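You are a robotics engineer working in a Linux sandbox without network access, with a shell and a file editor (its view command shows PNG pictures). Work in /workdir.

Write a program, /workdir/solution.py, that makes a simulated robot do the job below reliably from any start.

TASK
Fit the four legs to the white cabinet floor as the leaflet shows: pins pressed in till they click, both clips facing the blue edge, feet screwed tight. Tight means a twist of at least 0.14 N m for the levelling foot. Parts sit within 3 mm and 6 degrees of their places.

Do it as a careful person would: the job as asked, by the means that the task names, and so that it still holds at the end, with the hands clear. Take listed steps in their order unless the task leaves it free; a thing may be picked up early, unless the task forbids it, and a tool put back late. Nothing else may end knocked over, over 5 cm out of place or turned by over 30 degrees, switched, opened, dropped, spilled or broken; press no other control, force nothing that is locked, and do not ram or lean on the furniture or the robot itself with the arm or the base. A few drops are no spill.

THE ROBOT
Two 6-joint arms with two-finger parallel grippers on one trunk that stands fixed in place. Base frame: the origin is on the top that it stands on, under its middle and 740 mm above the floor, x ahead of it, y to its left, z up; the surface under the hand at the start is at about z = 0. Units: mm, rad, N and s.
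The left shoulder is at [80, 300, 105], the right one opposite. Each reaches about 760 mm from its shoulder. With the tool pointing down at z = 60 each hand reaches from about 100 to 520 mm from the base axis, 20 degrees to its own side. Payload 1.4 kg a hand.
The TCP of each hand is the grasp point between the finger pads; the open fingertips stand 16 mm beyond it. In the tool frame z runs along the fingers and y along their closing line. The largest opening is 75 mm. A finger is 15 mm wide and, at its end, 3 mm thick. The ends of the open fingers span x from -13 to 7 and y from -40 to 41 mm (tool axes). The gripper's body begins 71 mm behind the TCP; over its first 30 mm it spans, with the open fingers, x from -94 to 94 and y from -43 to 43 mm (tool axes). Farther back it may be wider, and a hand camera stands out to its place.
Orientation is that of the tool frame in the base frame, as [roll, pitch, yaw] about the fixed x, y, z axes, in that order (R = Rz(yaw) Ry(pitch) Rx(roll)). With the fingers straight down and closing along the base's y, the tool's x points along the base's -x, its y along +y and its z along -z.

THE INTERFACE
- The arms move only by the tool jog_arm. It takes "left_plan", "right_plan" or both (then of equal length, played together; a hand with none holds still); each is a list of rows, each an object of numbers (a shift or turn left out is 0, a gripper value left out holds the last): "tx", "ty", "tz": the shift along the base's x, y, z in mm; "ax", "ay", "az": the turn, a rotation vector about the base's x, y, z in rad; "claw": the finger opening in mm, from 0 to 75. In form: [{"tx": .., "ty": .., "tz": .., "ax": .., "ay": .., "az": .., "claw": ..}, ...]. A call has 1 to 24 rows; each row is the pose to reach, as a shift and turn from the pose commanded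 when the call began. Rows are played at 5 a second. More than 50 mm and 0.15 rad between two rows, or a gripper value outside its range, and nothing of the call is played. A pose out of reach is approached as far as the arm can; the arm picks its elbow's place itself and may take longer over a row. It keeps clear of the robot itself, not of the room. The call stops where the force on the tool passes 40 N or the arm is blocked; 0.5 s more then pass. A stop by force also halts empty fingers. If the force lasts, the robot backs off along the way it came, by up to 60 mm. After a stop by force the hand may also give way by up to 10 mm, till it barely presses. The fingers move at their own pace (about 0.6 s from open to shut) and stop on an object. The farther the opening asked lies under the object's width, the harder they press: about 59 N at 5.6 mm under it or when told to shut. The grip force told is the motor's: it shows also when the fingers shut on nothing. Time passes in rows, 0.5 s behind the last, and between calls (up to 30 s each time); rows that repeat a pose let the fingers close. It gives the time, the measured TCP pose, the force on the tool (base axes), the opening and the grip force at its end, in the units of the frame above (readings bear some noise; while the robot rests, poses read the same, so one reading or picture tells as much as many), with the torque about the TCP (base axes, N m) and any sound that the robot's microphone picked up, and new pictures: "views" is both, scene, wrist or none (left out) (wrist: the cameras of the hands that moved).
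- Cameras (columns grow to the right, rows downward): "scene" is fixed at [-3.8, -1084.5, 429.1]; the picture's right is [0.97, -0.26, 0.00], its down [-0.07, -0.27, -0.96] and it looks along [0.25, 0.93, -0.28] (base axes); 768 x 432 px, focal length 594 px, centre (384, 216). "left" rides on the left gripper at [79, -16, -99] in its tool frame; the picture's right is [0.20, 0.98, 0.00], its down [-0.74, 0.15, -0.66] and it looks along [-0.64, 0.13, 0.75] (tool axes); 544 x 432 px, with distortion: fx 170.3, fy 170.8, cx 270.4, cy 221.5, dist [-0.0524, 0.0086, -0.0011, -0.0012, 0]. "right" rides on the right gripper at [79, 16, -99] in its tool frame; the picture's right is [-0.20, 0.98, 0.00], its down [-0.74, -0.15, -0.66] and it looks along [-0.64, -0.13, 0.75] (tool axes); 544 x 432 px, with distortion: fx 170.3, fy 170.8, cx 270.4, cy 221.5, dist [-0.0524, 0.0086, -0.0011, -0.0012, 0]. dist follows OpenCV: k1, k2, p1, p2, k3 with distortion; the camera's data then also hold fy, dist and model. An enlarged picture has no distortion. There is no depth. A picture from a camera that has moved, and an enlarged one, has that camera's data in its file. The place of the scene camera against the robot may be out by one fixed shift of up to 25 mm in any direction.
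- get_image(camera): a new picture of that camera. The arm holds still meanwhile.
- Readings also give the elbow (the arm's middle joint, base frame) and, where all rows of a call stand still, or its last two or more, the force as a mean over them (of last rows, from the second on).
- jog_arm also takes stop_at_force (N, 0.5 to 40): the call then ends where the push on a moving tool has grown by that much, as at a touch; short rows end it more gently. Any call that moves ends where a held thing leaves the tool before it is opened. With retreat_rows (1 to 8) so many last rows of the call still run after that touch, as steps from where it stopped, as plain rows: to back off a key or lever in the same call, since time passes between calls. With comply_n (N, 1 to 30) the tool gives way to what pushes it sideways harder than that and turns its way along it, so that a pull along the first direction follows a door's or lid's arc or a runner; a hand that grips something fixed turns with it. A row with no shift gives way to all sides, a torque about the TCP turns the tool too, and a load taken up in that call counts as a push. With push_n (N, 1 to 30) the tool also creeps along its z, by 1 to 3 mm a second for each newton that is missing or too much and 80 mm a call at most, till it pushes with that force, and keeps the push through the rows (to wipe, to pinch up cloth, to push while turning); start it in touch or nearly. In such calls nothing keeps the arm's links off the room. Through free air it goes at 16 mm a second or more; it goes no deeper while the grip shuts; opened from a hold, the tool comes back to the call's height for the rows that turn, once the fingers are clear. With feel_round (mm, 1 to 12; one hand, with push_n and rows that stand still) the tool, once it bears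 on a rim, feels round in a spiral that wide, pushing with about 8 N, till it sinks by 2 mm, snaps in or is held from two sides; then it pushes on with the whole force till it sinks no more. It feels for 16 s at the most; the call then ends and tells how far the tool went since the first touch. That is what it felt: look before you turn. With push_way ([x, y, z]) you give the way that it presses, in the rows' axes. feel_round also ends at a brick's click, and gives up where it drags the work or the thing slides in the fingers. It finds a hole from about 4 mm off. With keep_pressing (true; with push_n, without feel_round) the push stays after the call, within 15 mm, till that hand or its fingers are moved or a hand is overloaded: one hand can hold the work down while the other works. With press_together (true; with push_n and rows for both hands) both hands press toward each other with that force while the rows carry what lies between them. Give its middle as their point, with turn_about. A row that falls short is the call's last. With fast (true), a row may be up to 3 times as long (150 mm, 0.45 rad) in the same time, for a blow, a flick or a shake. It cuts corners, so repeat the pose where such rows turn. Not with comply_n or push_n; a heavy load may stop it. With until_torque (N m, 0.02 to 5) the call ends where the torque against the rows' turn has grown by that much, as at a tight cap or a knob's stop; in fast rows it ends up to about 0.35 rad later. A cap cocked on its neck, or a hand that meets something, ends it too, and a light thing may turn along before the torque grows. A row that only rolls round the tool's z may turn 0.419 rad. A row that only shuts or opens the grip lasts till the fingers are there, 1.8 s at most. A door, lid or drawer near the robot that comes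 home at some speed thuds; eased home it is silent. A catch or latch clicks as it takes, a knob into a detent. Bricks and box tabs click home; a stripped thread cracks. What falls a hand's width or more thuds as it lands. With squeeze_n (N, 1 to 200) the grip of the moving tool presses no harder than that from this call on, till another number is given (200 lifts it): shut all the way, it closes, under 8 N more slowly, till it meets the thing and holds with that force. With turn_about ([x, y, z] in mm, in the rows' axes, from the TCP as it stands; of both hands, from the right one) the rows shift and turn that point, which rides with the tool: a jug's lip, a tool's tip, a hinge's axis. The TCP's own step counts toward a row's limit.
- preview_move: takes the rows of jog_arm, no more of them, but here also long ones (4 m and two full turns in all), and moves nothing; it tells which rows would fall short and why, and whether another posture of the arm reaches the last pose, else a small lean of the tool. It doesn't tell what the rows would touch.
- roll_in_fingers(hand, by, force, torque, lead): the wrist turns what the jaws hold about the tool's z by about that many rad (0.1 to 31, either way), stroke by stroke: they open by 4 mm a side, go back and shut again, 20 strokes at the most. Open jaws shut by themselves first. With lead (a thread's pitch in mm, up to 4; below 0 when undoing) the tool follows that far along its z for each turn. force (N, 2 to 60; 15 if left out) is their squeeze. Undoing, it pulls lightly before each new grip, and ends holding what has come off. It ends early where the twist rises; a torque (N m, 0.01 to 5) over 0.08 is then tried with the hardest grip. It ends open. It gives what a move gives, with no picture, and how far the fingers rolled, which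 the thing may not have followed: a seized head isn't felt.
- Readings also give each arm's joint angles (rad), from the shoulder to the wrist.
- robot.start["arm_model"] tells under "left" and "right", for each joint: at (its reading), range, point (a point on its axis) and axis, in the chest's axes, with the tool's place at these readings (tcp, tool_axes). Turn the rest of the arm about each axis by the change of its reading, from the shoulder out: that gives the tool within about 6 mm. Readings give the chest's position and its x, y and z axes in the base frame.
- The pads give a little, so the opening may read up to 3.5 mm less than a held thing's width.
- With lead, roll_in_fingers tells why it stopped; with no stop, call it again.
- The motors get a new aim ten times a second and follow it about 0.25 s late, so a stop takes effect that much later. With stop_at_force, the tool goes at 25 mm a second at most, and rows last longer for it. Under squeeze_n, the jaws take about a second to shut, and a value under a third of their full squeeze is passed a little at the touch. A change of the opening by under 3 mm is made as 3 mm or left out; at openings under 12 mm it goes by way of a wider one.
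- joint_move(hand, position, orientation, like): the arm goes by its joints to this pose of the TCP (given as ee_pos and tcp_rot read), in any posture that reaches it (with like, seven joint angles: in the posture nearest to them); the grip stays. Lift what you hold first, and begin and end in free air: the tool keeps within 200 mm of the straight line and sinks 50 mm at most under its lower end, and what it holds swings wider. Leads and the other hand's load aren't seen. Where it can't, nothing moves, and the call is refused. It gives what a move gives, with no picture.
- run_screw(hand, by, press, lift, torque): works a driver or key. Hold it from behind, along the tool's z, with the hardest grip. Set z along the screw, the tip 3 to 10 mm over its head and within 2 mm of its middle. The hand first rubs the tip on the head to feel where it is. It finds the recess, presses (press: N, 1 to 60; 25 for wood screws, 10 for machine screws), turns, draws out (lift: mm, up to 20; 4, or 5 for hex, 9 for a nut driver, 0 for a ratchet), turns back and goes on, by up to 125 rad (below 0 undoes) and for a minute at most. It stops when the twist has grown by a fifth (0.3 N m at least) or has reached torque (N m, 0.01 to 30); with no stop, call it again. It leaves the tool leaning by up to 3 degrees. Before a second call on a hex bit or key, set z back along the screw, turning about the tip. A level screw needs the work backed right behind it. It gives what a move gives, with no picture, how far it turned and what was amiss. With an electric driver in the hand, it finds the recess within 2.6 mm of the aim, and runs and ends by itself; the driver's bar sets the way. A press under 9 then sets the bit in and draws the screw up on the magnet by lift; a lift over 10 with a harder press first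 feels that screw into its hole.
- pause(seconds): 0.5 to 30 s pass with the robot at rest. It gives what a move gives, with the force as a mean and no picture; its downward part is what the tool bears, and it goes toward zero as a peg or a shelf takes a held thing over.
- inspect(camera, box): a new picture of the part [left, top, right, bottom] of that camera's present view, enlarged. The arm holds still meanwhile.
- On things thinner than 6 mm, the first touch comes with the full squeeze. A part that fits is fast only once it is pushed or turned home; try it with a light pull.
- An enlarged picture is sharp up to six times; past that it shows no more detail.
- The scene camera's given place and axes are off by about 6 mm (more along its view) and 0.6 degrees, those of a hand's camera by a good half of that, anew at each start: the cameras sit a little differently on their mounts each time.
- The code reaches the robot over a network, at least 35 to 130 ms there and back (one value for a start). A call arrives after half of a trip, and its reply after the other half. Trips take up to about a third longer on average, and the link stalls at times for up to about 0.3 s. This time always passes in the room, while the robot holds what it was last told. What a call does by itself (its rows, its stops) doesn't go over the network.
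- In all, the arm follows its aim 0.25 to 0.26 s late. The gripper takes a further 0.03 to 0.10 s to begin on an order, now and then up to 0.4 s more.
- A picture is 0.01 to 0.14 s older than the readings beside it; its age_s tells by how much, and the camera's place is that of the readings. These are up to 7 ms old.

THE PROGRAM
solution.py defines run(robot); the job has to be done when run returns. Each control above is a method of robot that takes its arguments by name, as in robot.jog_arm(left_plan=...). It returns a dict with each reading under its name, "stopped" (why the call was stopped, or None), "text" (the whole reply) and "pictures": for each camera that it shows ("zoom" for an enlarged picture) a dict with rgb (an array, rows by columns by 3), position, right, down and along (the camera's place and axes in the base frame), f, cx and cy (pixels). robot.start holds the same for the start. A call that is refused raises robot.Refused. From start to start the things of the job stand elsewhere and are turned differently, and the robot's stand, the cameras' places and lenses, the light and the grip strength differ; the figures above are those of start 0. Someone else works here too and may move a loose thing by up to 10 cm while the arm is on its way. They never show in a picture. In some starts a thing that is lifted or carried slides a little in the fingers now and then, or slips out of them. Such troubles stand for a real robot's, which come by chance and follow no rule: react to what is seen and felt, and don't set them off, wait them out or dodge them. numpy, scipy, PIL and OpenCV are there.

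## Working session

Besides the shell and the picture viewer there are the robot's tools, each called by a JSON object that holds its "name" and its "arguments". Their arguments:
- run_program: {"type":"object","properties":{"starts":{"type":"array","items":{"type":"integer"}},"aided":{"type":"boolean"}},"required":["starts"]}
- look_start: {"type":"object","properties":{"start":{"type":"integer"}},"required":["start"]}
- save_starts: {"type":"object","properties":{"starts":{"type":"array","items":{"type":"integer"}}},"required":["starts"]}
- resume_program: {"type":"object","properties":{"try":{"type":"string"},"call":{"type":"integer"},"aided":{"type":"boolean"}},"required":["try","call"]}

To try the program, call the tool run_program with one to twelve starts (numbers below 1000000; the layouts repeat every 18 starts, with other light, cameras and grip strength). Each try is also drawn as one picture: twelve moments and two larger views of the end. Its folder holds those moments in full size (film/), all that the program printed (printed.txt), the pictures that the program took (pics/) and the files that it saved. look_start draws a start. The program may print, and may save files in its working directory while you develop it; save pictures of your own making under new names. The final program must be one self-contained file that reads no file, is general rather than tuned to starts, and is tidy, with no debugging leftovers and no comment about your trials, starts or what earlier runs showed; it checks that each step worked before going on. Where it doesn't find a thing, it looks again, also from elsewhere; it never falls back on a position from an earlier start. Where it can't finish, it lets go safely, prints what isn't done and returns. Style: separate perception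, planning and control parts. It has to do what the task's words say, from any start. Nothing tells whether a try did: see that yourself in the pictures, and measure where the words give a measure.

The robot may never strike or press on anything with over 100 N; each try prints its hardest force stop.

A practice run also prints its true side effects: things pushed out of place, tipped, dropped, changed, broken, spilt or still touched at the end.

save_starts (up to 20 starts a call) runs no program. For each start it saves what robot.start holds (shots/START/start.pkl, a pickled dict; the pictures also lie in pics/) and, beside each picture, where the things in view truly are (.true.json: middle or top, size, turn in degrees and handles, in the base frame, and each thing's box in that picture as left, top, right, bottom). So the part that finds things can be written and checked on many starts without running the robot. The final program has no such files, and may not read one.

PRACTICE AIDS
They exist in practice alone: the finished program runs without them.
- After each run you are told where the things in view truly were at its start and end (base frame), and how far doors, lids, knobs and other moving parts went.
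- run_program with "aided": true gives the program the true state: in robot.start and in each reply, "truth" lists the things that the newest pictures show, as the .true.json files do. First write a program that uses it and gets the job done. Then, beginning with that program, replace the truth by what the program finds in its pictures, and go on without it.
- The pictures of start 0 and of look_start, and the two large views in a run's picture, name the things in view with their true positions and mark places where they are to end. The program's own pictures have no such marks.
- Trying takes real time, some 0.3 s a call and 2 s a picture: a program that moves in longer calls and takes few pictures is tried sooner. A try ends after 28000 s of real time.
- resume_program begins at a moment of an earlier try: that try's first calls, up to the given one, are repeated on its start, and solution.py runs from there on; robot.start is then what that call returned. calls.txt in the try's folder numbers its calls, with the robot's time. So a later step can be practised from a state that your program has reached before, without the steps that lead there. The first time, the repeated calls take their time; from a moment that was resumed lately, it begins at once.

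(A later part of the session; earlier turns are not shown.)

```bash
cd /workdir && cat src/40_scene.py src/50_planning.py
```

```text
@dataclass(eq=False)
class Part:
    kind: Kind
    frame: np.ndarray

    @property
    def place(self):
        return self.frame[:3, 3]

    @property
    def middle(self):
        return self.place + self.frame[:3, 2] * self.kind.shape.height / 2

    @property
    def tilt(self):
        return tilt_of(self.frame)

    @property
    def solid(self):
        return self.frame, self.kind.shape.hulls

    @property
    def posts(self):
        """Upright cylinders (x, y, radius, top) that contain the part."""
        lean, out = np.sin(self.tilt), []
        for radius, low, high in self.kind.shape.solids:
            heights = np.linspace(high, low, 2 + int((high - low) * lean / 10) if self.tilt else 1)
            out += [(x, y, radius, z + radius * lean) for x, y, z in carry(self.frame, np.outer(heights, UP))]
        if self.kind is CLIP:
            out += [(x, y, 4.5, z) for x, y, z in carry(self.frame, lattice(-28, np.linspace(-18, 18, 6), 13))]
        return out


class Ground:
    """The table from above: where it was seen bare, and where something stands that isn't known."""

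    LOW, CELL, SIZE = np.array([-200.0, -900.0]), 4.0, (250, 450)
    POINTS = lattice(LOW[0] + CELL * np.arange(SIZE[0]), LOW[1] + CELL * np.arange(SIZE[1]), 0)

    def __init__(self, views, earlier=None):
        bare, seen = np.zeros((2, len(self.POINTS)), bool) if earlier is None else earlier.record.copy()
        for view in views:
            pixels = view.project(self.POINTS)
            shows = view.shows(pixels, 1) & view.ahead(self.POINTS)
            seen |= shows
            bare |= shows & (view.at(view.colours, pixels) == GREEN)
        self.record, self.bare = np.array([bare, seen]), bare.reshape(self.SIZE)
        strange = cv2.morphologyEx((seen & ~bare).reshape(self.SIZE).astype(np.uint8), cv2.MORPH_OPEN, np.ones((4, 4)))
        self.depth = self.CELL * (distance_transform_edt(strange) - distance_transform_edt(1 - strange))

    def at(self, layer, points):
        index = np.clip((points[..., :2] - self.LOW) / self.CELL + 0.5, 0, np.subtract(self.SIZE, 1)).astype(int)
        return layer[index[..., 0], index[..., 1]]


class Scene:
    """What is known of the things on the table."""

    TALLEST = 80.0  # of what lies about, apart from leaflets

    def __init__(self, bases):
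        self.bases = bases
        self.board = self.leaflet = self.ground = None
        self.earlier = None  # the ground as it was before a part went astray
        self.loose, self.racks = [], []
        self.shunned = []  # the hand's poses in which the present step has gone wrong
        self.fitted = [{} for _ in HOLES]  # for each leg, the height of each kind of part on it

    def on_leg(self, hole, height):
        return self.board @ pose(position=HOLES[hole] + UP * height)

    def leg(self, hole):
        return [Part(kind, self.on_leg(hole, height)) for kind, height in self.fitted[hole].items()]

    def parts(self, but_leg=None):
        return self.loose + [part for hole in range(len(HOLES)) if hole != but_leg for part in self.leg(hole)]

    def open_holes(self, kind):
        return [hole for hole in kind.holes if kind not in self.fitted[hole]]

    def lacking(self, kind):
        return len(self.open_holes(kind)) - sum(part.kind is kind for part in self.loose)

    def add(self, part):
        self.loose.append(part)
        if part.kind is PIN and not part.tilt and self.earlier is None:
            self.racks.append(part.place * [1, 1, 0])

    def over_board(self, points):
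        return (np.abs(carry(inverse(self.board), points)[:, :2]) < BOARD_HALF).all(1)

    def on_surface(self, points):
        """The points of the table, the floor or the pins' rack that lie under the given ones."""
        raised = self.over_board(points)
        for rack in self.racks:
            raised |= length(points[:, :2] - rack[:2]) < RACK_RADIUS - 6
        return np.c_[points[:, :2], BOARD_TOP * raised]

    def grounded(self, kind, frame):
        """A measured pose, at the height of the surface that the part must be lying on."""
        above = np.array([0, kind.rest, BOARD_TOP]) - carry(frame, kind.shape.corners)[:, 2].min()
        return shifted(frame, UP * np.clip(min(above, key=abs), -4, 4))

    def fixtures(self):
        """The leaflet and the arms' bases, as (frame, convex pieces)."""
        return [(self.leaflet, LEAFLET.hulls)] + [(upright([*base, 0]), ARM_BASE) for base in self.bases]

    def map_ground(self, views):
        known = self.fixtures() + [(upright(place), RACK) for place in self.racks] + [(self.board, BOARD.hulls)]
        known += [part.solid for part in self.parts()]
        self.ground = Ground([view.without(known, 6) for view in views], self.earlier)

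    def unhidden(self, view, frame, but=None, but_leg=None):
        """The view less the parts that stand nearer to the camera than the frame."""
        def far(place):
            return length(place[:2] - view.camera[:2, 3])

        return view.without([part.solid for part in self.parts(but_leg)
                             if part is not but and far(part.place) < far(frame[:3, 3])], 2)

    def has_room(self, kind, places):
        """Whether the middle of a part could be above each of the places, by all that is known to be there."""
        free = np.ones(len(places), bool)
        for base in self.bases:
            free &= (np.abs(places[:, :2] - base) > (45, 108)).any(1)
        for part in self.parts():
            free &= length(places[:, :2] - part.middle[:2]) > 0.8 * (kind.shape.radius + part.kind.shape.radius)
        return free

    def in_plain_view(self, view, part, within):
        clear = self.unhidden(view, part.frame, but=part)
        return view.distance(part.frame) < within and clear.shows(clear.project(carry(part.frame, part.kind.bounds(2))), 15).all()

    def looks_right(self, view, part):
        frames = part.frame @ table_grid((-4, -4), (4, 4), 2)
        return likeliest([self.unhidden(view, part.frame, but=part)], part.kind.patches, frames)[1] > 0.6

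    def unexplained(self, views):
        return [view.without(self.fixtures() + [part.solid for part in self.parts()], 1.5) for view in views]

    def hints(self, views, kind, places):
        """How well the colours agree with a part at each of the places; one that went astray may have fallen over."""
        stands = shifted(upright(places * [1, 1, 0]), UP * kind.rest) if kind.rest else upright(places)
        scores = likeness(views, kind.patches, stands)
        return scores if self.earlier is None else np.maximum(scores, likeness(views, kind.heap, upright(places)))

    def proposals(self, views, kind, centre):
        """Places about a centre where the colours hint at one more part of a kind, the likeliest first."""
        views = self.unexplained(views)
        ground = Ground(views)
        points = self.on_surface(Ground.POINTS[length(Ground.POINTS - centre) < 470])
        clear = ground.bare | self.over_board(Ground.POINTS).reshape(Ground.SIZE)
        roomy = ground.at(cv2.blur(clear.astype(np.float32), (27, 27)), points)
        near_something = ground.at(cv2.erode(ground.bare.astype(np.uint8), np.ones((11, 11))), points) == 0
        keep = (roomy > 0.25) & near_something & self.has_room(kind, points)
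        if self.earlier is not None:
            keep &= self.earlier.at(self.earlier.depth, points) < 8
        points, found = points[keep], []
        scores = self.hints(views, kind, points) * np.minimum(1, 0.5 + roomy[keep])
        scores -= np.maximum(0, length(points - centre) - 330) / 700
        while len(points) and scores.max() > 0.45 and len(found) < 12:
            found.append(points[scores.argmax()])
            scores[length(points - found[-1]) < 1.5 * kind.shape.radius + 8] = 0
        return found


# ======================================================================================
# Planning
# ======================================================================================

YAWS = np.radians(np.arange(0, 360, 10))
LEANS = np.radians([0, 10, 20, 30, 38])
OPENING = 18.0  # of the fingers beyond a part's width
HOVER = 13.0  # of a held part over the leg while both are looked at
CLIP_LEAD = np.radians(4)  # by which a clip is set ahead, as turning the foot drags it round a little
CLIP_TOLERANCE = np.radians(3)
WIDEST = 75.0  # opening of the fingers
STRADDLE = 85.0  # from the hand at a clip up to where it is clear of the foot
BACK_OFF = 35.0  # of the open hand along the tool, before and after a grip


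def backed(hand, far):
    return shifted(hand, -far * hand[..., :3, 2])


def polar_pose(kinematics, azimuth, radius, height, lean, yaw=0.0):
    place = np.r_[kinematics.base + radius * np.array([np.cos(azimuth), np.sin(azimuth)]), height]
    return pose(hand_axes(azimuth + yaw, lean), place)


def lookout(kinematics, azimuth):
    """The joints of a folded arm that looks out over the table, well above all that stands on it."""
    return kinematics.solve(polar_pose(kinematics, azimuth, 190, 200, np.radians(20)))[0]


def parked(kinematics):
    return lookout(kinematics, np.radians(40) * kinematics.sign)


class Space:
    """The room that one hand has, with its opening and what it holds, among the things of the scene."""

    def __init__(self, scene, kinematics, other, gap, held=None, but=None, but_leg=None):
        self.scene, self.kinematics = scene, kinematics
        self.cloud = hand_cloud(gap, kinematics.sign)
        if held is not None:
            points = carry(held.frame, np.vstack(held.kind.shape.hulls + [np.zeros(3)]))
            self.cloud = np.vstack([self.cloud, np.c_[points, np.zeros(len(points))]])
        posts = [post for part in scene.parts(but_leg) if part is not but for post in part.posts]
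        posts += [(*place[:2], RACK_RADIUS, RACK_TOP) for place in scene.racks]
        posts += [(*base + (0, side), 45, 15) for base in scene.bases for side in (-70, 0, 70)]
        posts += [(*np.mean(scene.bases, 0) * [0.1, 1], 60, 600), (*other.base, 70, 600)]
        posts += [(*other.true_pose(parked(other))[:2, 3], 105, 600)]
        self.posts = np.array(posts, np.float32)

    def distance(self, points):
        """From points to the nearest thing; all things count as solid down to the table."""
        scene, z = self.scene, points[..., 2]
        if scene.ground is None:
            out = z - scene.TALLEST
        else:
            depth = scene.ground.at(scene.ground.depth, points)
            out = np.minimum(z, np.maximum(-depth, z - np.clip(1.5 * depth, scene.TALLEST, 140)))
        if scene.board is not None:
            local = np.abs(carry(inverse(scene.board), points))
            out = np.minimum(out, np.maximum(local[..., :2].max(-1) - BOARD_HALF - 1, z - BOARD_TOP))
        if scene.leaflet is not None:
            local = carry(inverse(scene.leaflet), points)
            before = local @ unit(np.cross(LEAFLET.SLOPE, [0, 1, 0]))
            out = np.minimum(out, np.max([before, np.abs(local[..., 1]) - LEAFLET.HALF, z - LEAFLET.SLOPE[2]], 0))
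        x, y, z = np.moveaxis(points, -1, 0).astype(np.float32)
        for px, py, radius, top in self.posts:
            if x.min() - 90 < px + radius and px - radius < x.max() + 90 and y.min() - 90 < py + radius \
                    and py - radius < y.max() + 90:
                out = np.minimum(out, np.maximum(np.hypot(x - px, y - py) - radius, z - top))
        return out

    def clearance(self, q):
        """The least gap to things and to the robot's own body, for each row of joint readings."""
        links = self.kinematics.true_links(q)
        joints, hand = self.kinematics.joint_lines(links)[0], links[:, 5] @ self.kinematics.tool
        out = (self.distance(carry(hand, self.cloud[:, :3])) - self.cloud[:, 3]).min(1)
        forearm = np.stack([joints[:, 3], (joints[:, 2] + joints[:, 3]) / 2], 1)
        camera = carry(hand, np.array([[79, -21 * self.kinematics.sign, -128]]))
        bulk = carry(hand, np.array([[0, -35, 10], [0, 35, 10], [-60, -45, -60], [-60, 45, -60], [0, -45, -70],
                                     [0, 45, -70], [-44, 0, -150]]))
        foot, shoulder, elbow = joints[:, None, 0] * [1, 1, 0], joints[:, None, 1], joints[:, None, 2]
        return np.min([out, self.distance(forearm).min(1) - 45, gap_to_segment(camera, shoulder, elbow)[:, 0] - 68,
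                       gap_to_segment(bulk, shoulder, elbow).min(1) - 56,
                       gap_to_segment(bulk, foot, foot + 43 * UP).min(1) - 90], 0)

    def cost(self, stages, wanted, least, push=0.0):
        """For each column of poses to be taken in turn: how awkward it is (infinite if it can't be), and its joints.

        In the first of the poses the hand has to push down with the given force.
        """
        q, room = self.kinematics.solve(np.array(stages))
        room[0] = np.minimum(room[0], self.kinematics.room(q[0] + self.kinematics.strain(q[0], push, PAD)))
        room = np.where(np.ptp(q, axis=0).max(-1) < 1, room.min(0), -1)
        out, able = np.full(len(room), np.inf), room > 0
        if able.any():
            clear = np.min([self.clearance(stage[able]) for stage in q], 0)
            out[able] = np.where(clear < least, np.inf, 6 * np.maximum(0, 1 - clear / wanted) ** 2
                                 + np.maximum(0, 1 - room[able] / 0.15) ** 2 + 0.05 * np.abs(q[0, able, 5]))
        for hand in self.scene.shunned:
            out += 3 * np.exp(-np.min([length(difference(stage, hand)) for stage in stages], 0) / 60)
        return out, q

    def travel(self, a, b):
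        """Roughly how far the hand goes between joint readings."""
        return length((a - b) * [330, 330, 280, 190, 190, 100])

    def route(self, start, goal):
        """Joint readings to pass from start to goal, with as much room as can be had; None if there is no way."""
        nodes = np.vstack([start, goal, self._raised(start), self._raised(goal), self._aloft(start, goal)])
        clear = self.clearance(nodes)
        span = self.travel(nodes[:, None], nodes) + 25
        worst = {}
        for margin in (20, 12, 6):
            def short(q):
                allowed = [clear[i] - 1.5 + 0.25 * np.maximum(0, self.travel(q, nodes[i]) - 50) for i in (0, 1)]
                return (np.minimum(margin, np.min(allowed, 0)) - self.clearance(q)).max()

            usable = np.array([i < 2 or short(nodes[i:i + 1]) <= 0 for i in range(len(nodes))])
            graph = span * np.outer(usable, usable)
            for _ in range(150):
                before = dijkstra(graph, indices=1, return_predecessors=True)[1]
                if before[0] < 0:
                    break
                way = [0]
                while way[-1] != 1:
                    way.append(before[way[-1]])
                for a, b in zip(way, way[1:]):
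                    if (a, b, margin) not in worst:
                        worst[a, b, margin] = short(np.linspace(nodes[a], nodes[b], int(span[a, b] / 8)))
                    if worst[a, b, margin] > 0:
                        graph[a, b] = graph[b, a] = 0
                        break
                else:
                    return nodes[way]
        return None

    def _raised(self, q):
        hand = self.kinematics.true_pose(q)
        poses = [backed(hand, far) for far in (25, 50, 90, 130)]
        for rise, lean in itertools.product((25, 50, 80, 115), (0, 0.3)):
            poses.append(shifted(hand, UP * rise) @ pose(turn([0, -lean, 0])))
        joints, room = self.kinematics.solve(np.array(poses))
        return joints[(room > 0) & (np.abs(joints - q).max(1) < 1.2)]

    def _aloft(self, start, goal):
        poses = []
        for q in start, (start + goal) / 2, goal:
            azimuth = q[0] * self.kinematics.axes[0, 2]
            twist = wrapped(yaw_of(self.kinematics.true_pose(q) @ pose(TOOL_DOWN)) - azimuth)
            poses += [polar_pose(self.kinematics, azimuth, radius, height, 0.4, share * twist)
                      for radius, height in ((220, 200), (330, 170)) for share in (0, 0.5, 1)]
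        joints, room = self.kinematics.solve(np.array(poses))
        return joints[room > 0]

    def rows(self, way, pace):
        """A route cut into rows, which are shorter where things are near; the hand halts at the corners."""
        rows = []
        for a, b in zip(way, way[1:]):
            fine = np.linspace(a, b, int(self.travel(a, b) / 8) + 2)
            steps = self.travel(fine[0], fine[1]) / np.clip(1.2 * self.clearance(fine), 10, pace)
            spent = np.r_[0, np.cumsum(steps[1:])] + 1e-9 * np.arange(len(fine))
            marks = np.linspace(0, spent[-1], int(np.ceil(spent[-1])) + 1)[1:]
            rows += list(a + np.interp(marks, spent, np.linspace(0, 1, len(fine)))[:, None] * (b - a)) + [b]
        return np.array(rows[:-1])


def viewpoint(space, point, height, near, yaws=YAWS[::2]):
    """The joints, near the given ones, that point the tool at a place from the given height."""
    grid = lattice(yaws, LEANS, (height, height + 25))
    hands = backed(pose(hand_axes(grid[:, 0], grid[:, 1]), point), ((grid[:, 2] - point[2]) / np.cos(grid[:, 1]))[:, None])
    cost, q = space.cost([hands], 30, 10)
    cost += 2 * grid[:, 1] + (grid[:, 2] - height) / 50 + space.travel(q[0], near) / 200
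    return q[0, cost.argmin()] if np.isfinite(cost.min()) else None


def calibration_poses(space):
    """Joints for looking at the floor in varied postures."""
    kinematics = space.kinematics
    for x, y, z, yaw, lean in ((-30, 40, 140, 0, 10), (-40, 30, 120, 70, 0), (-40, 30, 120, -70, 0), (0, 0, 130, 0, 25),
                               (-60, 100, 125, 0, -5)):
        place = space.scene.board[:3, 3] + (x, y * kinematics.sign, z)
        azimuth = np.arctan2(*(place[:2] - kinematics.base)[::-1])
        cost, q = space.cost([pose(hand_axes(azimuth + np.radians(yaw), np.radians(lean) + LEANS), place)], 30, 12)
        if np.isfinite(cost).any():
            yield q[0, np.isfinite(cost).argmax()]


def search_places(scene):
    """Places about the floor from which to look for parts."""
    return list(scene.board[:3, 3] + lattice((-30, 90, -150), (230, -230, 0), 0))


@dataclass(eq=False)
class Grasp:
    """A way to hold a kind of part. A clip's plate is then turned by twist from the camera's side."""
    kind: Kind
    lean: float
    twist: float = 0.0

    @property
    def on_plate(self):
        """Whether one finger lies on a clip's plate."""
        return abs(np.sin(self.twist)) > 0.9

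    @property
    def awkwardness(self):
        return 3 * max(self.lean, -2 * self.lean) + 0.5 * abs(np.sin(self.twist))

    @property
    def width(self):
        return self.kind.width + (CLIP_FACE - CLIP.width / 2) * self.on_plate

    @property
    def gap(self):
        return self.width + OPENING

    @property
    def grip(self):
        """The part's pose in the tool frame."""
        axes = hand_axes(self.twist, self.lean)
        lowest = 8 * np.cos(self.lean) + 7 * abs(np.sin(self.lean))
        middle = [(self.kind.width - self.width) / 2, 0, max(self.kind.hold, lowest + 3.5)]
        return inverse(pose(axes, middle - axes @ PAD))


def grasps(kind):
    twists = np.radians((0, -20, 20, 90, 180, 270) if kind is CLIP else (0,))
    return [Grasp(kind, lean, twist) for lean in np.r_[LEANS, np.radians([-6, -14, 46])] for twist in twists]


def hand_poses(kind, grip, frame):
    """The hand's poses that put a held part upright at a frame: any turn will do for round parts."""
    return upright(frame[:3, 3], yaw_of(frame) + (np.zeros(1) if kind is CLIP else YAWS)) @ inverse(grip)


def plan_pick(space, grasp, frame):
    """The least awkward pose of the hand at a standing part, as (cost, pose)."""
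    hands = hand_poses(grasp.kind, grasp.grip, frame)
    cost = space.cost([hands, backed(hands, BACK_OFF / 2), backed(hands, BACK_OFF), shifted(hands, 20 * UP)], 14, 2.5)[0]
    return cost.min(), hands[cost.argmin()]


def hover_pose(kind, grip, hand):
    """From the hand with the part home, the pose above it in which the camera sees the mouth past the part."""
    hand = shifted(hand, UP * (kind.clear + HOVER - (hand @ grip)[..., 2, 3].mean()))
    eye = carry(hand, np.array([[79.0, 0, -99]]))[..., 0, :] - (hand @ grip)[..., :3, 3]
    rise = kind.clear + HOVER - (kind.host.seat + kind.host.shape.height if kind.host else BOARD_TOP)
    aside, above = length(eye[..., :2]), eye[..., 2] + rise
    solids = [(CLIP_FACE, 0, 0)] if kind is CLIP else kind.shape.solids
    shadow = np.min([(aside * (low + rise) - radius * above) / np.maximum(above - low - rise, 1)
                     for radius, low, _ in solids], 0)
    return shifted(hand, -unit(eye * [1, 1, 0]) * np.maximum(0, 11 - shadow)[..., None])


def plan_fit(space, kind, grip, hole):
    """The least awkward pose of the hand with the part home on a leg, as (cost, pose)."""
    hands = hand_poses(kind, grip, space.scene.on_leg(hole, THREAD_START if kind is FOOT else kind.seat))
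    hover = hover_pose(kind, grip, hands)
    above = pose(hands[:, :3, :3], np.c_[hands[:, :2, 3], hover[:, 2, 3] + 6])
    cost = space.cost([hands, above, hover, backed(hands, BACK_OFF)], 14, 3, 30 if kind is PIN else 8)[0]
    return cost.min(), hands[cost.argmin()]


def plan_strokes(space, hole):
    """How to turn a foot: (cost, grip, first yaw, angle of a clockwise stroke)."""
    best = (np.inf, None, 0.0, 0.0)
    step, place = YAWS[1], space.scene.on_leg(hole, FOOT.seat)
    for grasp in grasps(FOOT):
        hands = hand_poses(FOOT, grasp.grip, upright(place[:3, 3]))
        cost, q = space.cost([hands, shifted(hands, UP * 11), backed(shifted(hands, UP * 10), 25)], 10, 6, 33)
        joined = np.isfinite(cost) & np.isfinite(np.roll(cost, 1)) & (np.abs(q[0] - np.roll(q[0], 1, 0)).max(1) < 0.5)
        for first in range(len(YAWS)):
            count = np.argmin(np.r_[joined[first - np.arange(18)], False])
            if count >= 4:
                total = 12 / count + 1.3 * grasp.awkwardness + cost[first - np.arange(count + 1)].mean()
                best = min(best, (total, grasp.grip, YAWS[first], count * step), key=lambda plan: plan[0])
    return best


def plan_press(space, point):
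    """The least awkward pose of the hand with its fingertips on a point, as (cost, pose)."""
    grid = lattice(YAWS, LEANS)
    hands = backed(pose(hand_axes(grid[:, 0], grid[:, 1]), point), FINGERTIPS[2])
    cost = space.cost([hands, backed(hands, BACK_OFF)], 14, 3, 37)[0] + 6 * grid[:, 1]
    return cost.min(), hands[cost.argmin()]


def plan_drag(space, leg, begin, end):
    """How to turn a clip between two yaws with the inner face of one open finger on its plate.

    Returns (cost, the hand's pose in the frame of the leg turned with the clip).
    """
    grid = lattice((-np.pi / 2, np.pi / 2), LEANS)
    axes = hand_axes(grid[:, 0], grid[:, 1])
    holds = pose(axes, [WIDEST / 2 - CLIP_FACE, 0, CLIP.seat + 9] - axes @ PAD)
    hands = [upright(leg[:3, 3], yaw) @ holds for yaw in (begin, end)]
    cost = space.cost(hands + [shifted(hand, UP * STRADDLE) for hand in hands], 14, 3)[0] + 4 * grid[:, 1]
    return cost.min(), holds[cost.argmin()]
```

```bash
cd /workdir && cat src/60_control.py; cat src/dev.py; cat x1.py
```

```text
# ======================================================================================
# Control
# ======================================================================================

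class Setback(Exception):
    """A step did not work."""


class Slip(Setback):
    """The held part has left the fingers."""


class Arm:
    """One arm with its camera. Its joints give like springs, so their aim is kept apart from their reading."""

    PLAY = np.radians([0.15, 0.33, 0.3, 0.3, 0.28, 0.2])  # by which friction holds each joint short of its aim
    ROW_KEYS = ("tx", "ty", "tz", "ax", "ay", "az")

    def __init__(self, robot, side):
        self.robot, self.side = robot, side
        self.kinematics = Kinematics(robot.start, side)
        self.wide_picture = robot.start["pictures"][side]
        self._read(robot.start)
        self.aim, self.lead, self.push = self.q, np.zeros(6), 0.0
        self.held, self.shut, self.sounds = None, False, ""

    @property
    def hand(self):
        return self.kinematics.true_pose(self.q)

    @property
    def load(self):
        """The held part's pose on the table."""
        return self.hand @ self.held.frame

    def _read(self, reply):
        axes = Rotation.from_euler("xyz", reply[f"{self.side}_tcp_rot"]).as_matrix()
        rough = np.array(reply[f"{self.side}_joint angles"])[Kinematics.JOINTS]
        self.q = self.kinematics.toward(rough, pose(axes, reply[f"{self.side}_ee_pos"]))[0]
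        self.gap = reply[f"{self.side}_finger_gap"]

    def _view(self, picture):
        view = View(picture, self.kinematics, self.q)
        return view.without([(view.hand, hand_hulls(self.gap))], 0.6)

    def look(self):
        view = self._view(self.robot.get_image(camera=self.side)["pictures"][self.side])
        view.colours = colour_classes(view.image)
        return view

    def zoom(self, points):
        """An enlarged view that takes in the points."""
        wide = View(self.wide_picture, self.kinematics, self.q)
        pixels = wide.project(points)
        half = np.clip((np.ptp(pixels, axis=0) / [2.5, 2]).max() + 2, 36, 200) * np.array([1.25, 1])
        middle = np.clip((pixels.min(0) + pixels.max(0)) / 2, half, wide.size - half)
        box = np.round(np.r_[middle - half, middle + half]).astype(int).tolist()
        return self._view(self.robot.inspect(camera=self.side, box=box)["pictures"]["zoom"])

    def _jog(self, aims, claw=None, **options):
        """Play aims for the joints. Returns why the robot stopped, if it did."""
        aims = np.vstack([self.aim, aims])
        poses = self.kinematics.read_pose(aims)
        longest = np.array([45, 0.14 * LEVER]) * (3 if options.get("fast") else 1)
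        counts = (length(difference(poses[1:], poses[:-1]).reshape(-1, 2, 3)) / longest).max(1) + 1
        aims = np.vstack([np.linspace(a, b, int(count) + 1)[1:] for a, b, count in zip(aims, aims[1:], counts)])
        for batch in np.array_split(aims, 1 + (len(aims) - 1) // 24):
            steps = difference(self.kinematics.read_pose(batch), self.kinematics.read_pose(self.aim))
            rows = [dict(zip(self.ROW_KEYS, step.tolist())) for step in steps / np.repeat([1, LEVER], 3)]
            if claw is not None:
                rows[0]["claw"], self.shut = float(np.clip(claw, 0, WIDEST)), claw == 0
            reply = self.robot.jog_arm(**{f"{self.side}_plan": rows}, **options)
            self._read(reply)
            self.aim = batch[-1]
            self.sounds += str(reply.get("heard") or "")
            halted = reply["stopped"] or next((key for key in reply if "out of reach" in key), None)
            if halted:
                self.take_bearings()
            if self.held and self.gap < self.held.kind.width - 8:
                name, self.held = self.held.kind.name, None
                raise Slip(f"a {name} slipped out of the fingers")
            if halted:
                return halted
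        return None

    def take_bearings(self):
        """After a stop, and with nothing pressing on the hand, its aim is where it stands."""
        self.aim, self.lead, self.push = self.q, np.zeros(6), 0.0

    def follow(self, rows, push=0.0, **options):
        """Pass through rows of joint readings, while the downward push of the tool changes to the given one."""
        point = self.held.place if self.held else PAD
        pushes, aims = np.linspace(self.push, push, len(rows) + 1)[1:], []
        for before, q, force in zip(np.vstack([self.q, rows]), rows, pushes):
            self.lead = np.clip(self.lead + 10 * (q - before), -self.PLAY, self.PLAY)
            aims.append(q + self.lead + self.kinematics.strain(q, force, point))
        self.push = push
        return self._jog(aims + aims[-1:], **options)

    def through(self, hands, push=0.0, **options):
        q, room = self.kinematics.solve(np.array(hands))
        if room.min() < -0.02:
            raise Setback("a pose is out of reach")
        return self.follow(q, push, **options)

    def line(self, hand, push=0.0, step=10.0, **options):
        start = self.hand
        change = difference(hand, start)
        count = int(max(length(change) / step, abs(push - self.push) / 8)) + 1
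        return self.through([nudged(start, change * (i + 1) / count) for i in range(count)], push, **options)

    def expect_free(self, halted, hand):
        """Check that a move through free air arrived, and let go of any drift in the reckoning of the aim."""
        if halted or length(difference(hand, self.hand)) > 12:
            self.take_bearings()
            raise Setback(f"the {self.side} hand met something ({halted or 'it fell short'})")
        self.aim = (self.aim + self.q + self.lead) / 2

    def travel(self, rows, claw=None):
        self.expect_free(self.follow(rows, claw=claw), self.kinematics.true_pose(rows[-1]))

    def move(self, hand, **options):
        self.expect_free(self.line(hand, **options), hand)

    def settle(self, hand, point, tolerance):
        """Correct the hand's pose till a point of the tool is level with its place to within the tolerance."""
        for _ in range(4):
            miss = carry(self.hand, point[None])[0] - carry(hand, point[None])[0]
            if length(miss * [1, 1, 0.5]) < tolerance and length(difference(hand, self.hand)[3:]) < 3:
                break
            self.move(hand)

    def set_fingers(self, gap):
        self._jog([self.aim], claw=gap)

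    def relax(self):
        """Stop pushing and stay."""
        if self.push:
            self.line(self.hand)


# ---------------------------------------------------------------- development add-on
import pickle, time, os, traceback, functools
np.set_printoptions(precision=1, suppress=True, linewidth=200, legacy='1.25')
class D: out=None; depth=0; n=0; calls=0; truth=[]; moves=[]; job=None; t=0; views=[]; T0=time.time(); tag=''
NM={'socket':'leg socket','pin':'locking pin','tube':'leg tube','clip':'toe kick clip','foot':'levelling foot'}
def keep(f,x):
    with open(f,'ab') as g: pickle.dump(x,g)
def say(*a): print(' '*D.depth+' '.join(map(str,a)),file=D.out,flush=True)
def brief(x):
    if isinstance(x,Kind): return x.name
    if isinstance(x,Part): return f'{x.kind.name}@{x.place}'
    if isinstance(x,Arm): return x.side
    if isinstance(x,Grasp): return f'lean{np.degrees(x.lean):.0f}q{np.degrees(x.twist):.0f}'
    if isinstance(x,View): return 'view'
    if isinstance(x,(tuple,list)): return '('+' '.join(brief(y) for y in x[:5])+')'
    if isinstance(x,np.ndarray) and x.shape==(4,4): return f'{x[:3,3]}y{np.degrees(yaw_of(x if x[2,2]>0 else x@pose(TOOL_DOWN))):.0f}'
    if isinstance(x,np.ndarray) and x.size>6: return 'arr'
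    return f'{x:.2f}' if isinstance(x,float) else str(x)
def trace(cls,names):
    for name in names:
        def wrap(f,name=name):
            @functools.wraps(f)
            def g(self,*a,**k):
                say(f'{name} {" ".join(map(brief,a))} [c{D.calls} t{D.t:.0f} r{time.time()-D.T0:.0f}]');D.depth+=1
                try:
                    r=f(self,*a,**k)
                    if r is not None and not isinstance(r,View): say('->',brief(r))
                    return r
                except Setback as e:
                    if not hasattr(e,'told'): e.told=1;say('SETBACK',e)
                    raise
                finally: D.depth-=1
            return g
        if hasattr(cls,name): setattr(cls,name,wrap(getattr(cls,name)))
class Spy:
    def __init__(s,robot): s._r=robot;s.start=robot.start;s.Refused=robot.Refused
    def __getattr__(s,name):
        def call(**k):
            r=getattr(s._r,name)(**k);D.calls+=1;D.t=r.get('time_s',D.t);D.last=r
            if name=='jog_arm':
                side='left' if 'left_plan' in k else 'right'
                keep('jogs.pkl',dict(c=D.calls,side=side,rows=k[side+'_plan'],opt={a:b for a,b in k.items() if 'plan' not in a},stop=r['stopped'],pos=r[side+'_ee_pos'],rot=r[side+'_tcp_rot'],q=r[side+'_joint angles'],F=r[side+'_contact_force'],T=r[side+'_wrist_torque'],gap=r[side+'_finger_gap'],t=D.t))
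                if r['stopped'] and 'torque' not in r['stopped']: say('STOPPED',r['stopped'])
                if r.get('heard'): say('HEARD',r['heard'])
            if r.get('truth') and r.get('pictures'): D.truth=r['truth']
            if 'left_ee_pos' in r: D.reply=r
            return r
        return call
def overlay(view,items,label):
    im=(255*(view.image/255)**(1/1.6)).astype(np.uint8)[...,::-1].copy();im[view.hidden>0]=im[view.hidden>0]*[1,.8,.8]
    for shape,frame,col in items:
        for u in view.outline(shape,frame)[1]: cv2.circle(im,tuple(int(round(v*16)) for v in u),12,col,-1,cv2.LINE_AA,4)
    cv2.putText(im,label,(3,18),0,.55,(0,255,255),2);cv2.imwrite(f'v{D.n:03d}.jpg',im,[1,85]);D.n+=1
def true_near(name,p):
    c=[x for x in D.truth if x['name']==NM.get(name,name)]
    if not c: return ''
    x=min(c,key=lambda x:length(np.array(x['centre'][:2])-p[:2]));return f"{name}:{x['centre'][:2]} z{x['foot_top_z']} t{x['tilt']} y{x['yaw']:.0f}".replace('.0','')
def to_true(p):
    b=[x for x in D.truth if x['name']=='cabinet floor']
    if not b or D.job.scene.board is None: return p
    B=upright([*b[0]['centre'][:2],0],np.radians(b[0]['yaw']+90));return carry(shifted(B,B[:3,0])@inverse(D.job.scene.board),p[None])[0]
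_locate=locate
def locate(shape,view,prior,doubt,ways,tries=3):
    t=time.time();f=_locate(shape,view,prior,doubt,ways,tries);name=next((k.name for k in KINDS if k.shape is shape),'pin' if shape is PIN_HEAD else 'hole')
    say(f'v{D.n:03d} {name} sup {f.support:.2f} n {f.count:.0f} at {f.frame[:3,3]} d {difference(f.frame,prior)/[1,1,1,3.49,3.49,3.49]} {time.time()-t:.1f}s',true_near(name,to_true(f.frame[:3,3])))
    keep('views.pkl',dict(n=D.n,name=name,image=view.image.astype(np.uint8),hidden=np.packbits(view.hidden),cam=view.camera,hand=view.hand,focal=view.focal,centre=view.centre,prior=prior,doubt=doubt,ways=ways,frame=f.frame,support=f.support,truth=D.truth))
    overlay(view,[(shape,f.frame,(0,0,255))],f'{D.n} {name} {f.support:.2f} {f.count:.0f}');return f
_calibrate=calibrate
def calibrate(*a):
    r=_calibrate(*a);say('calibrate',len(a[1]),brief(r[0]),f'misfit {r[1]:.1f}');return r
_look=Arm.look
def look(s):
    v=_look(s);sc=D.job.scene
    say(f'v{D.n:03d} wide',brief(s.hand));keep('views.pkl',dict(n=D.n,name='wide',image=v.image.astype(np.uint8),q=s.q,side=s.side,gap=s.gap,truth=D.truth))
    overlay(v,([(BOARD,sc.board,(0,0,255))] if sc.board is not None else [])+[(p.kind.shape,p.frame,(255,0,255)) for p in sc.parts() if v.ahead(p.place)],f'{D.n} wide');return v
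Arm.look=look
_follow=Arm.follow
def follow(s,rows,push=0.0,**k):
    q0,lead0=s.q,s.lead;r=_follow(s,rows,push,**k);g=s.kinematics.true_pose(rows[-1]);F=np.array(D.reply[s.side+'_contact_force'])
    keep('moves.pkl',dict(side=s.side,q0=q0,rows=rows,q=s.q,aim=s.aim,lead=s.lead,lead0=lead0,push=push,F=F,T=D.reply[s.side+'_wrist_torque'],held=s.held and s.held.kind.name,stop=r))
    say(f'~{len(rows)} {brief(s.hand)} miss {difference(s.hand,g)/[1,1,1,3.49,3.49,3.49]} push {push} F {F} Tz {D.reply[s.side+"_wrist_torque"][2]} gap {s.gap}',f'load z {s.load[2,3]:.1f}' if s.held else '',D.reply.get('heard') or '',r or '');return r
Arm.follow=follow
_fingers=Arm.set_fingers
def set_fingers(s,gap):
    _fingers(s,gap);say(f'fingers {gap:.0f} -> {s.gap} {D.reply[s.side+"_finger_force"]}N',D.reply.get('heard') or '',D.reply['stopped'] or '')
Arm.set_fingers=set_fingers
_proposals=Scene.proposals
def proposals(s,views,kind):
    t=time.time();r=_proposals(s,views,kind);say('proposals',kind.name,' '.join(f'{a:.2f}@{f[0,3]:.0f},{f[1,3]:.0f}' for a,f in r),f'{time.time()-t:.1f}s');return r
Scene.proposals=proposals
def snapshot(job):
    robots=[a.robot for a in job.arms]
    for a in job.arms: a.robot=None
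    import sys,types
    class P(pickle.Pickler):
        def persistent_id(s,o):
            if isinstance(o,Kind): return 'kind:'+o.name
            if isinstance(o,type) and globals().get(o.__name__) is o and o.__module__==Job.__module__: return 'class:'+o.__name__
    views=job.views;job.views=[copy.copy(v) for v in views]
    for v in job.views: v.image=v.image[:1,:1]
    with open(f'job{D.calls:04d}.pkl','wb') as f: P(f).dump(job)
    job.views=views
    for a,r in zip(job.arms,robots): a.robot=r
def restore(path,robot):
    class U(pickle.Unpickler):
        def persistent_load(s,i):
            a,b=i.split(':');return globals()[b] if a=='class' else next(k for k in KINDS if k.name==b)
    job=U(open(path,'rb')).load()
    for a in job.arms: a.robot=robot
    return job
_carry=Job.carry_out
def carry_out(s,*a):
    if SNAP and not s.arm.held: snapshot(s)
    if 'enough' in globals() and enough(s,*a): raise Setback('enough')
    return _carry(s,*a)
Job.carry_out=carry_out
def odd():
    return ' '.join(f"{x['name'].split()[-1]}{x['centre']}t{x['tilt']}y{x['yaw']:.0f}".replace('.0','').replace(', ',',') for x in D.truth if x['name'] in NM.values())
_recover=Job.recover
def recover(s,e):
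    if SNAP: 
        s.arm.look();say('TRUTH',odd())
    return _recover(s,e)
Job.recover=recover
trace(Job,[n for n in vars(Job) if callable(getattr(Job,n)) and n not in ('__init__','space','go','go_to','use','look','over','height','measure','work','fit','inspect_leg','see_held','click_home','handiest','lose')])
_init=Job.__init__
def init(s,robot):
    if RESUME:
        s.__dict__.update(restore(RESUME,robot).__dict__);Job.survey=lambda s:None;D.calls=int(RESUME[-8:-4])
    else: _init(s,robot)
    D.job=s
Job.__init__=init
_run=run
def run(robot):
    D.out=open('out.txt','w');say(os.getcwd(),time.ctime(),os.getpid());D.truth=robot.start.get('truth',[]);D.T0=time.time();D.calls=D.n=D.depth=0;D.moves=[];D.views=[]
    try: _run(Spy(robot))
    except Exception:
        say(traceback.format_exc());print(traceback.format_exc()[-600:])
    finally:
        import resource;say('END',D.calls,D.t,time.time()-D.T0,'cpu',time.process_time(),'MB',resource.getrusage(0).ru_maxrss//1024)
# batch experiment: go on past the sockets only if the tries run side by side; log yaws stroke by stroke
import glob
def enough(s,action,kind,hole):
    if not hasattr(D,'n0'):
        D.n0=1
        if int(s.scene.board[1,3]*10)%2: Job.PACE=(0.25,0.4)
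        say('PACE',Job.PACE)
    if time.time()-D.T0>7000: return True
    if kind is PIN and hole==3:
        ts=[float(open(f).read()) for f in glob.glob('/workdir/tmp/alive*')];n=sum(t<min(ts)+200 for t in ts);say('side by side',n,'of',len(ts))
        return n<6
_run2=run
def run(robot):
    open(f'/workdir/tmp/alive{os.getpid()}_{time.time()}','w').write(str(time.time()));_run2(robot)
_sf=Arm.set_fingers
def set_fingers(s,gap):
    _sf(s,gap)
    k=D.job.steps[0]
    if k[1] is FOOT and FOOT in D.job.scene.fitted[k[2]] and gap>60 and k[2]<2:
        s.robot.get_image(camera=s.side);p=to_true(D.job.scene.on_leg(k[2],0)[:3,3])
        say('YAWS',*[f"{x['name'].split()[-1]} {x['yaw']:.1f}" for x in D.truth if x['name'] in NM.values() and length(np.array(x['centre'][:2])-p[:2])<25])
Arm.set_fingers=set_fingers
```

```bash
cd /workdir && sed -n 1,330p src/70_job.py
```

```text
class Job:
    """The steps of the leaflet, each checked before the next."""

    SUPPORT = 0.45  # the share of an outline that must lie on edges for a part to count as seen
    PATIENCE = 7  # tries at one step before giving up
    TWIST = 0.19  # N m, at which a stroke on a foot ends
    PACE = 0.14, 0.35  # rad in a row, as a foot is turned and as the open hand goes back

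    def __init__(self, robot):
        self.arms = Arm(robot, "left"), Arm(robot, "right")
        self.scene = Scene(np.array([arm.kinematics.base for arm in self.arms]))
        self.arm, self.ready, self.views = self.arms[0], [], []
        self.taken_from = self.lost_at = None
        far_first = range(len(HOLES))[::-1]
        self.steps = [("fit", kind, hole) for kind in KINDS for hole in far_first if hole in kind.holes]
        self.steps += [("straighten", CLIP, hole) for hole in CLIP.holes]

    # ---- getting about

    def space(self, arm=None, gap=None, **what):
        arm = arm or self.arm
        other = self.arms[arm is self.arms[0]]
        return Space(self.scene, arm.kinematics, other.kinematics, arm.gap if gap is None else gap, **what)

    def go(self, q, gap=None):
        space = self.space(gap=gap, held=self.arm.held)
        way = space.route(self.arm.q, q)
        if way is None:
            raise Setback("there is no free way")
        self.arm.travel(space.rows(way, 25 if self.arm.held else 40), gap)

    def go_to(self, hand, gap=None):
        self.go(self.arm.kinematics.solve(hand)[0], gap)

    def use(self, arm):
        """Only one arm works at a time; the other is parked."""
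        if arm is not self.arm:
            self.go(parked(self.arm.kinematics))
            self.arm = arm

    def look_down_on(self, place, near=None, height=125.0):
        """Go above a place and take a wide picture."""
        arm = self.arm
        q = viewpoint(self.space(held=arm.held), place, height, arm.q if near is None else near)
        if q is None:
            raise Setback("a place can't be looked at")
        self.go(q)
        return self.look()

    def visit(self, place):
        """Look down on a place with the arm that is better placed for it."""
        for arm in sorted(self.ready, key=lambda arm: length(place[:2] - arm.kinematics.base) - 200 * (arm is self.arm)):
            if viewpoint(self.space(arm), place, 125, arm.q) is not None:
                self.use(arm)
                break
        return self.look_down_on(place)

    def look(self):
        self.views.append(self.arm.look())
        return self.views[-1]

    def handiest(self, plan, gap, hole):
        """Take up the arm whose plan for a leg costs least. Returns the rest of that plan."""
        plans = [(plan(self.space(arm, gap, but_leg=hole)), arm) for arm in self.ready]
        (cost, *rest), arm = min(plans, key=lambda each: each[0][0] + 0.5 * (each[1] is not self.arm))
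        if np.isinf(cost):
            raise Setback("no hand can get at the leg")
        self.use(arm)
        return rest

    # ---- finding things

    def survey(self):
        for arm in self.arms:
            self.arm = arm
            self.go(parked(arm.kinematics))
        self.calibrate(self.arms[0], np.radians([45, 90, 0, -45]))
        self.scene.leaflet = find_leaflet(self.views, self.scene.board)
        if length(self.scene.board[:2, 3] - self.arms[1].kinematics.base) < 570:
            self.calibrate(self.arms[1], np.radians([-40, 0, 45]))
        self.scene.map_ground(self.views)

    def calibrate(self, arm, azimuths):
        """Look around with an arm, and learn its errors from the way that it sees the floor."""
        self.use(arm)
        scene, sightings = self.scene, []

        def sight(q):
            self.go(q)
            view = self.look()
            fit = sightings and find_board(view, scene.board) or find_board(view)
            if fit:
                sightings.append(sighting(view, fit))
                scene.board, misfit = calibrate(arm.kinematics, sightings,
                                                fit.frame if scene.board is None else scene.board, bool(self.ready))
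                for view in self.views:
                    view.relocate()

        for azimuth in azimuths:
            sight(lookout(arm.kinematics, azimuth))
        if scene.board is None:
            raise Setback("the cabinet floor was not found")
        scene.leaflet = find_leaflet(self.views, scene.board)
        for q in calibration_poses(self.space()):
            sight(q)
        if len(sightings) < 4:
            raise Setback("the cabinet floor was not seen well")
        self.ready.append(arm)

    def refind_board(self):
        scene = self.scene
        view = self.look_down_on(scene.board[:3, 3] * [1, 1, 0], height=170)
        held = [(self.arm.load, self.arm.held.kind.shape.hulls)] if self.arm.held else []
        view = view.without([part.solid for part in scene.parts()] + held, 3)
        fit = find_board(view, scene.board) or find_board(view)
        if fit and length(difference(fit.frame, scene.board)[[0, 1, 5]]) > 4:
            scene.board = upright(fit.frame[:3, 3] * [1, 1, 0], yaw_of(fit.frame))

    def measure(self, part, reach):
        """Find a standing part near where it should be, in an enlarged picture. Returns whether it is there."""
        kind = part.kind
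        view = self.arm.zoom(carry(part.frame, kind.bounds(reach + 4)))
        fit = find_standing(kind, self.scene.unhidden(view, part.frame, but=part), part.frame, reach)
        if fit.support < self.SUPPORT or fit.count < 50:
            return False
        part.frame = upright(fit.frame[:3, 3], yaw_of(fit.frame))
        return True

    def examine(self, kind, frame):
        """Take a closer look at a place where a part may stand."""
        view = self.views[-1]
        if view.kinematics is not self.arm.kinematics or length(view.q - self.arm.q) > 0.01 \
                or not self.scene.in_plain_view(view, Part(kind, frame), 290):
            view = self.visit(frame[:3, 3])
        views = [view.without([part.solid for part in self.scene.parts()], 1.5)
                 for view in [view] + sorted(self.views, key=lambda view: view.distance(frame))[:5]]
        frame, score = likeliest(views, kind.patches, frame @ table_grid((-10, -10), (10, 10), 2))
        if kind is CLIP:
            frame = likeliest(views[:1], CLIP_PLATE, frame @ table_grid((0, 0), (0, 0), 1, np.radians(np.arange(0, 360, 5))))[0]
        part = Part(kind, frame)
        if score > 0.4 and self.measure(part, 9) and self.scene.has_room(part):
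            self.scene.add(part)

    def take_stock(self):
        """Find all the parts that are still to be fitted."""
        scene = self.scene
        if not any(scene.lacking(kind) > 0 for kind in KINDS):
            return
        for place in [self.lost_at] + search_places(scene):
            if place is not None:
                try:
                    self.visit(place)
                except Setback:
                    continue
            for kind in TUBE, SOCKET, FOOT, PIN, CLIP:
                for _, frame in scene.proposals(self.views, kind) if scene.lacking(kind) > 0 else []:
                    if scene.lacking(kind) > 0 and scene.has_room(Part(kind, frame)):
                        try:
                            self.examine(kind, frame)
                        except Setback:
                            continue
            scene.map_ground(self.views)
            if not any(scene.lacking(kind) > 0 for kind in KINDS):
                break

    def check_surroundings(self, view):
        """Make sure that the parts in view still stand where they stood."""
        for part in list(self.scene.loose):
            if self.scene.in_plain_view(view, part, 300) and not self.scene.looks_right(view, part) \
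                    and not self.measure(part, 7):
                self.lose(part)

    def lose(self, part):
        self.scene.loose.remove(part)
        self.begin_search(part.place)
        raise Setback(f"a {part.kind.name} is gone from its place")

    def begin_search(self, place):
        """Something has gone astray near a place, so the pictures taken so far are out of date."""
        self.scene.earlier, self.views, self.lost_at = self.scene.ground.record, [], place * [1, 1, 0]

    # ---- taking a part

    def choose(self, kind, hole):
        """The arm, part and grasp that serve a leg with the least awkwardness."""
        options = []
        for arm, grasp in itertools.product(self.ready, grasps(kind)):
            cost = plan_fit(self.space(arm, grasp.gap, but_leg=hole), kind, grasp.grip, hole)[0]
            cost += grasp.awkwardness + 0.3 * (arm is not self.arm)
            for part in self.scene.loose if np.isfinite(cost) else []:
                if part.kind is kind:
                    pick = plan_pick(self.space(arm, grasp.gap, but=part), grasp, part.frame)[0]
                    options.append((cost + pick, arm, part, grasp))
        best = min(options, key=lambda option: option[0], default=[np.inf])
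        if np.isinf(best[0]):
            raise Setback(f"no {kind.name} can be brought to its place")
        return best[1:]

    def pick(self, arm, part, grasp):
        self.use(arm)
        hand = plan_pick(self.space(gap=grasp.gap, but=part), grasp, part.frame)[1]
        self.check_surroundings(self.look_down_on(part.place, arm.kinematics.solve(hand)[0]))
        self.go_to(backed(hand, BACK_OFF), grasp.gap)
        before = part.frame
        if not self.measure(part, 6):
            self.lose(part)
        hand = part.frame @ inverse(before) @ hand
        arm.move(hand)
        arm.settle(hand, PAD, 1.0)
        grip = inverse(arm.hand) @ part.frame
        grip[1, 3] = grasp.grip[1, 3]
        arm.set_fingers(0)
        if not -4 < arm.gap - grasp.width < 1.5:
            arm.set_fingers(grasp.gap)
            arm.move(backed(hand, BACK_OFF))
            raise Setback(f"the grip on a {part.kind.name} missed")
        self.scene.loose.remove(part)
        arm.held, self.taken_from = Part(part.kind, grip), hand
        arm.move(shifted(hand, 22 * UP), step=7)

    def put_back(self):
        """Set the held part down where it was taken."""
        arm, hand = self.arm, self.taken_from
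        self.go_to(shifted(hand, 22 * UP))
        arm.line(shifted(hand, 4 * UP), step=5)
        arm.line(hand, 3)
        part = Part(arm.held.kind, upright(arm.load[:3, 3] * [1, 1, 0] + UP * arm.held.kind.rest, yaw_of(arm.load)))
        self.let_go()
        self.scene.loose.append(part)

    # ---- putting a part on its leg

    def see_held(self, view):
        arm = self.arm
        for reach in 3, 9, 15:
            fit = find_held(arm.held.kind, view, arm.held.frame, reach)
            if fit.support > self.SUPPORT + 0.1:
                break
        if fit.support < self.SUPPORT:
            raise Setback(f"the {arm.held.kind.name} was not seen in the fingers")
        arm.held.frame = inverse(view.hand) @ fit.frame

    def line_up(self, hole):
        """Measure the held part and the mouth that it goes into. Returns the leg's frame at the table's height."""
        arm, scene, kind = self.arm, self.scene, self.arm.held.kind
        shape, height = (kind.host.shape, kind.host.seat) if kind.host else (HOLE, 0.0)
        prior, mouth = scene.on_leg(hole, height), UP * (kind.entry - height)
        around_mouth = carry(prior, ring(34 if kind.host is SOCKET else 22, mouth[2]))
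        view = arm.zoom(np.vstack([carry(arm.load, kind.bounds(5)), around_mouth]))
        self.see_held(view)
        others = [part.solid for part in scene.leg(hole) if part.kind is not kind.host]
        view = scene.unhidden(view, prior, but_leg=hole).without(others + [(arm.load, kind.shape.hulls)], 1)
        host = locate(shape, view, prior, spread([4, 4, 1 if kind.host else 0.4], 0.5), np.eye(6)[:2] * 6)
        if host.support < self.SUPPORT or host.count < 30:
            self.refind_board()
            raise Setback(f"the place for the {kind.name} was not seen")
        return upright(carry(host.frame, mouth[None])[0] - UP * kind.entry, yaw_of(scene.board))

    def over(self, leg, height):
        """The hand's pose that has the held part upright on a leg's axis."""
        held = self.arm.held
        yaw = yaw_of(leg) + CLIP_LEAD if held.kind is CLIP else yaw_of(self.arm.load)
        return upright(leg[:3, 3] + UP * height, yaw) @ inverse(held.frame)

    def height(self, leg):
        return self.arm.load[2, 3] - leg[2, 3]

    def enter(self, hole):
        """Bring the held part into its mouth, trying a little aside where it bears on the rim."""
        arm, kind = self.arm, self.arm.held.kind
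        cost, home = plan_fit(self.space(but_leg=hole), kind, arm.held.frame, hole)
        if np.isinf(cost):
            self.put_back()
            raise Setback(f"the {kind.name} can't be brought to its place")
        self.go_to(hover_pose(kind, arm.held.frame, home))
        for aside in np.vstack([np.zeros((2, 3)), ring(1.8, 0, 4)]):
            leg = shifted(self.line_up(hole), aside)
            if self.height(leg) < kind.clear + 7:
                arm.move(shifted(arm.hand, UP * (kind.clear + 10 - self.height(leg))))
            arm.move(self.over(leg, self.height(leg)))
            arm.move(self.over(leg, kind.entry + 3))
            arm.settle(self.over(leg, kind.entry + 3), arm.held.place, 0.7 if kind in (SOCKET, CLIP) else 1.2)
            arm.line(self.over(leg, kind.entry - 10), 5 if kind is PIN else 0, step=3)
            if self.height(leg) < kind.entry - 4.5:
                return leg
            hover = hover_pose(kind, arm.held.frame, self.over(leg, kind.seat))
            arm.move(self.over(leg, (hover @ arm.held.frame)[2, 3]))
            arm.move(hover)
        raise Setback(f"the {kind.name} would not go in")

    def slide_home(self, leg, height):
        self.arm.line(self.over(leg, height), step=7)
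        self.arm.line(self.over(leg, height), 8)

    def click_home(self, course, forces):
        """Push harder and harder on a pin till it clicks; course() gives the hand's next pose."""
        for force in forces:
            if "snap" in self.arm.sounds or self.arm.line(course(), force):
                break
        return "snap" in self.arm.sounds

    def let_go(self):
        arm = self.arm
        arm.relax()
        opening, arm.held = 6 if arm.held.kind is PIN else 15, None
        arm.set_fingers(arm.gap + opening)
        arm.move(backed(arm.hand, BACK_OFF), step=8)

    def put_on(self, hole):
        arm, kind = self.arm, self.arm.held.kind
        height, arm.sounds = THREAD_START if kind is FOOT else kind.seat, ""
        try:
            leg = self.enter(hole)
            if kind is PIN:
                self.click_home(lambda: self.over(leg, self.height(leg) - 2), (15, 21, 26, 30))
            else:
                self.slide_home(leg, height)
            self.let_go()
        except Slip:
            if length(carry(arm.hand, PAD[None])[0, :2] - self.scene.on_leg(hole, 0)[:2, 3]) > 20:
                raise
        self.scene.fitted[hole][kind] = height

    # ---- making sure of a leg

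    def inspect_leg(self, hole, look):
        """Apply look(view) to an enlarged picture of a leg, from here and if need be from elsewhere."""
        for again in False, True:
```

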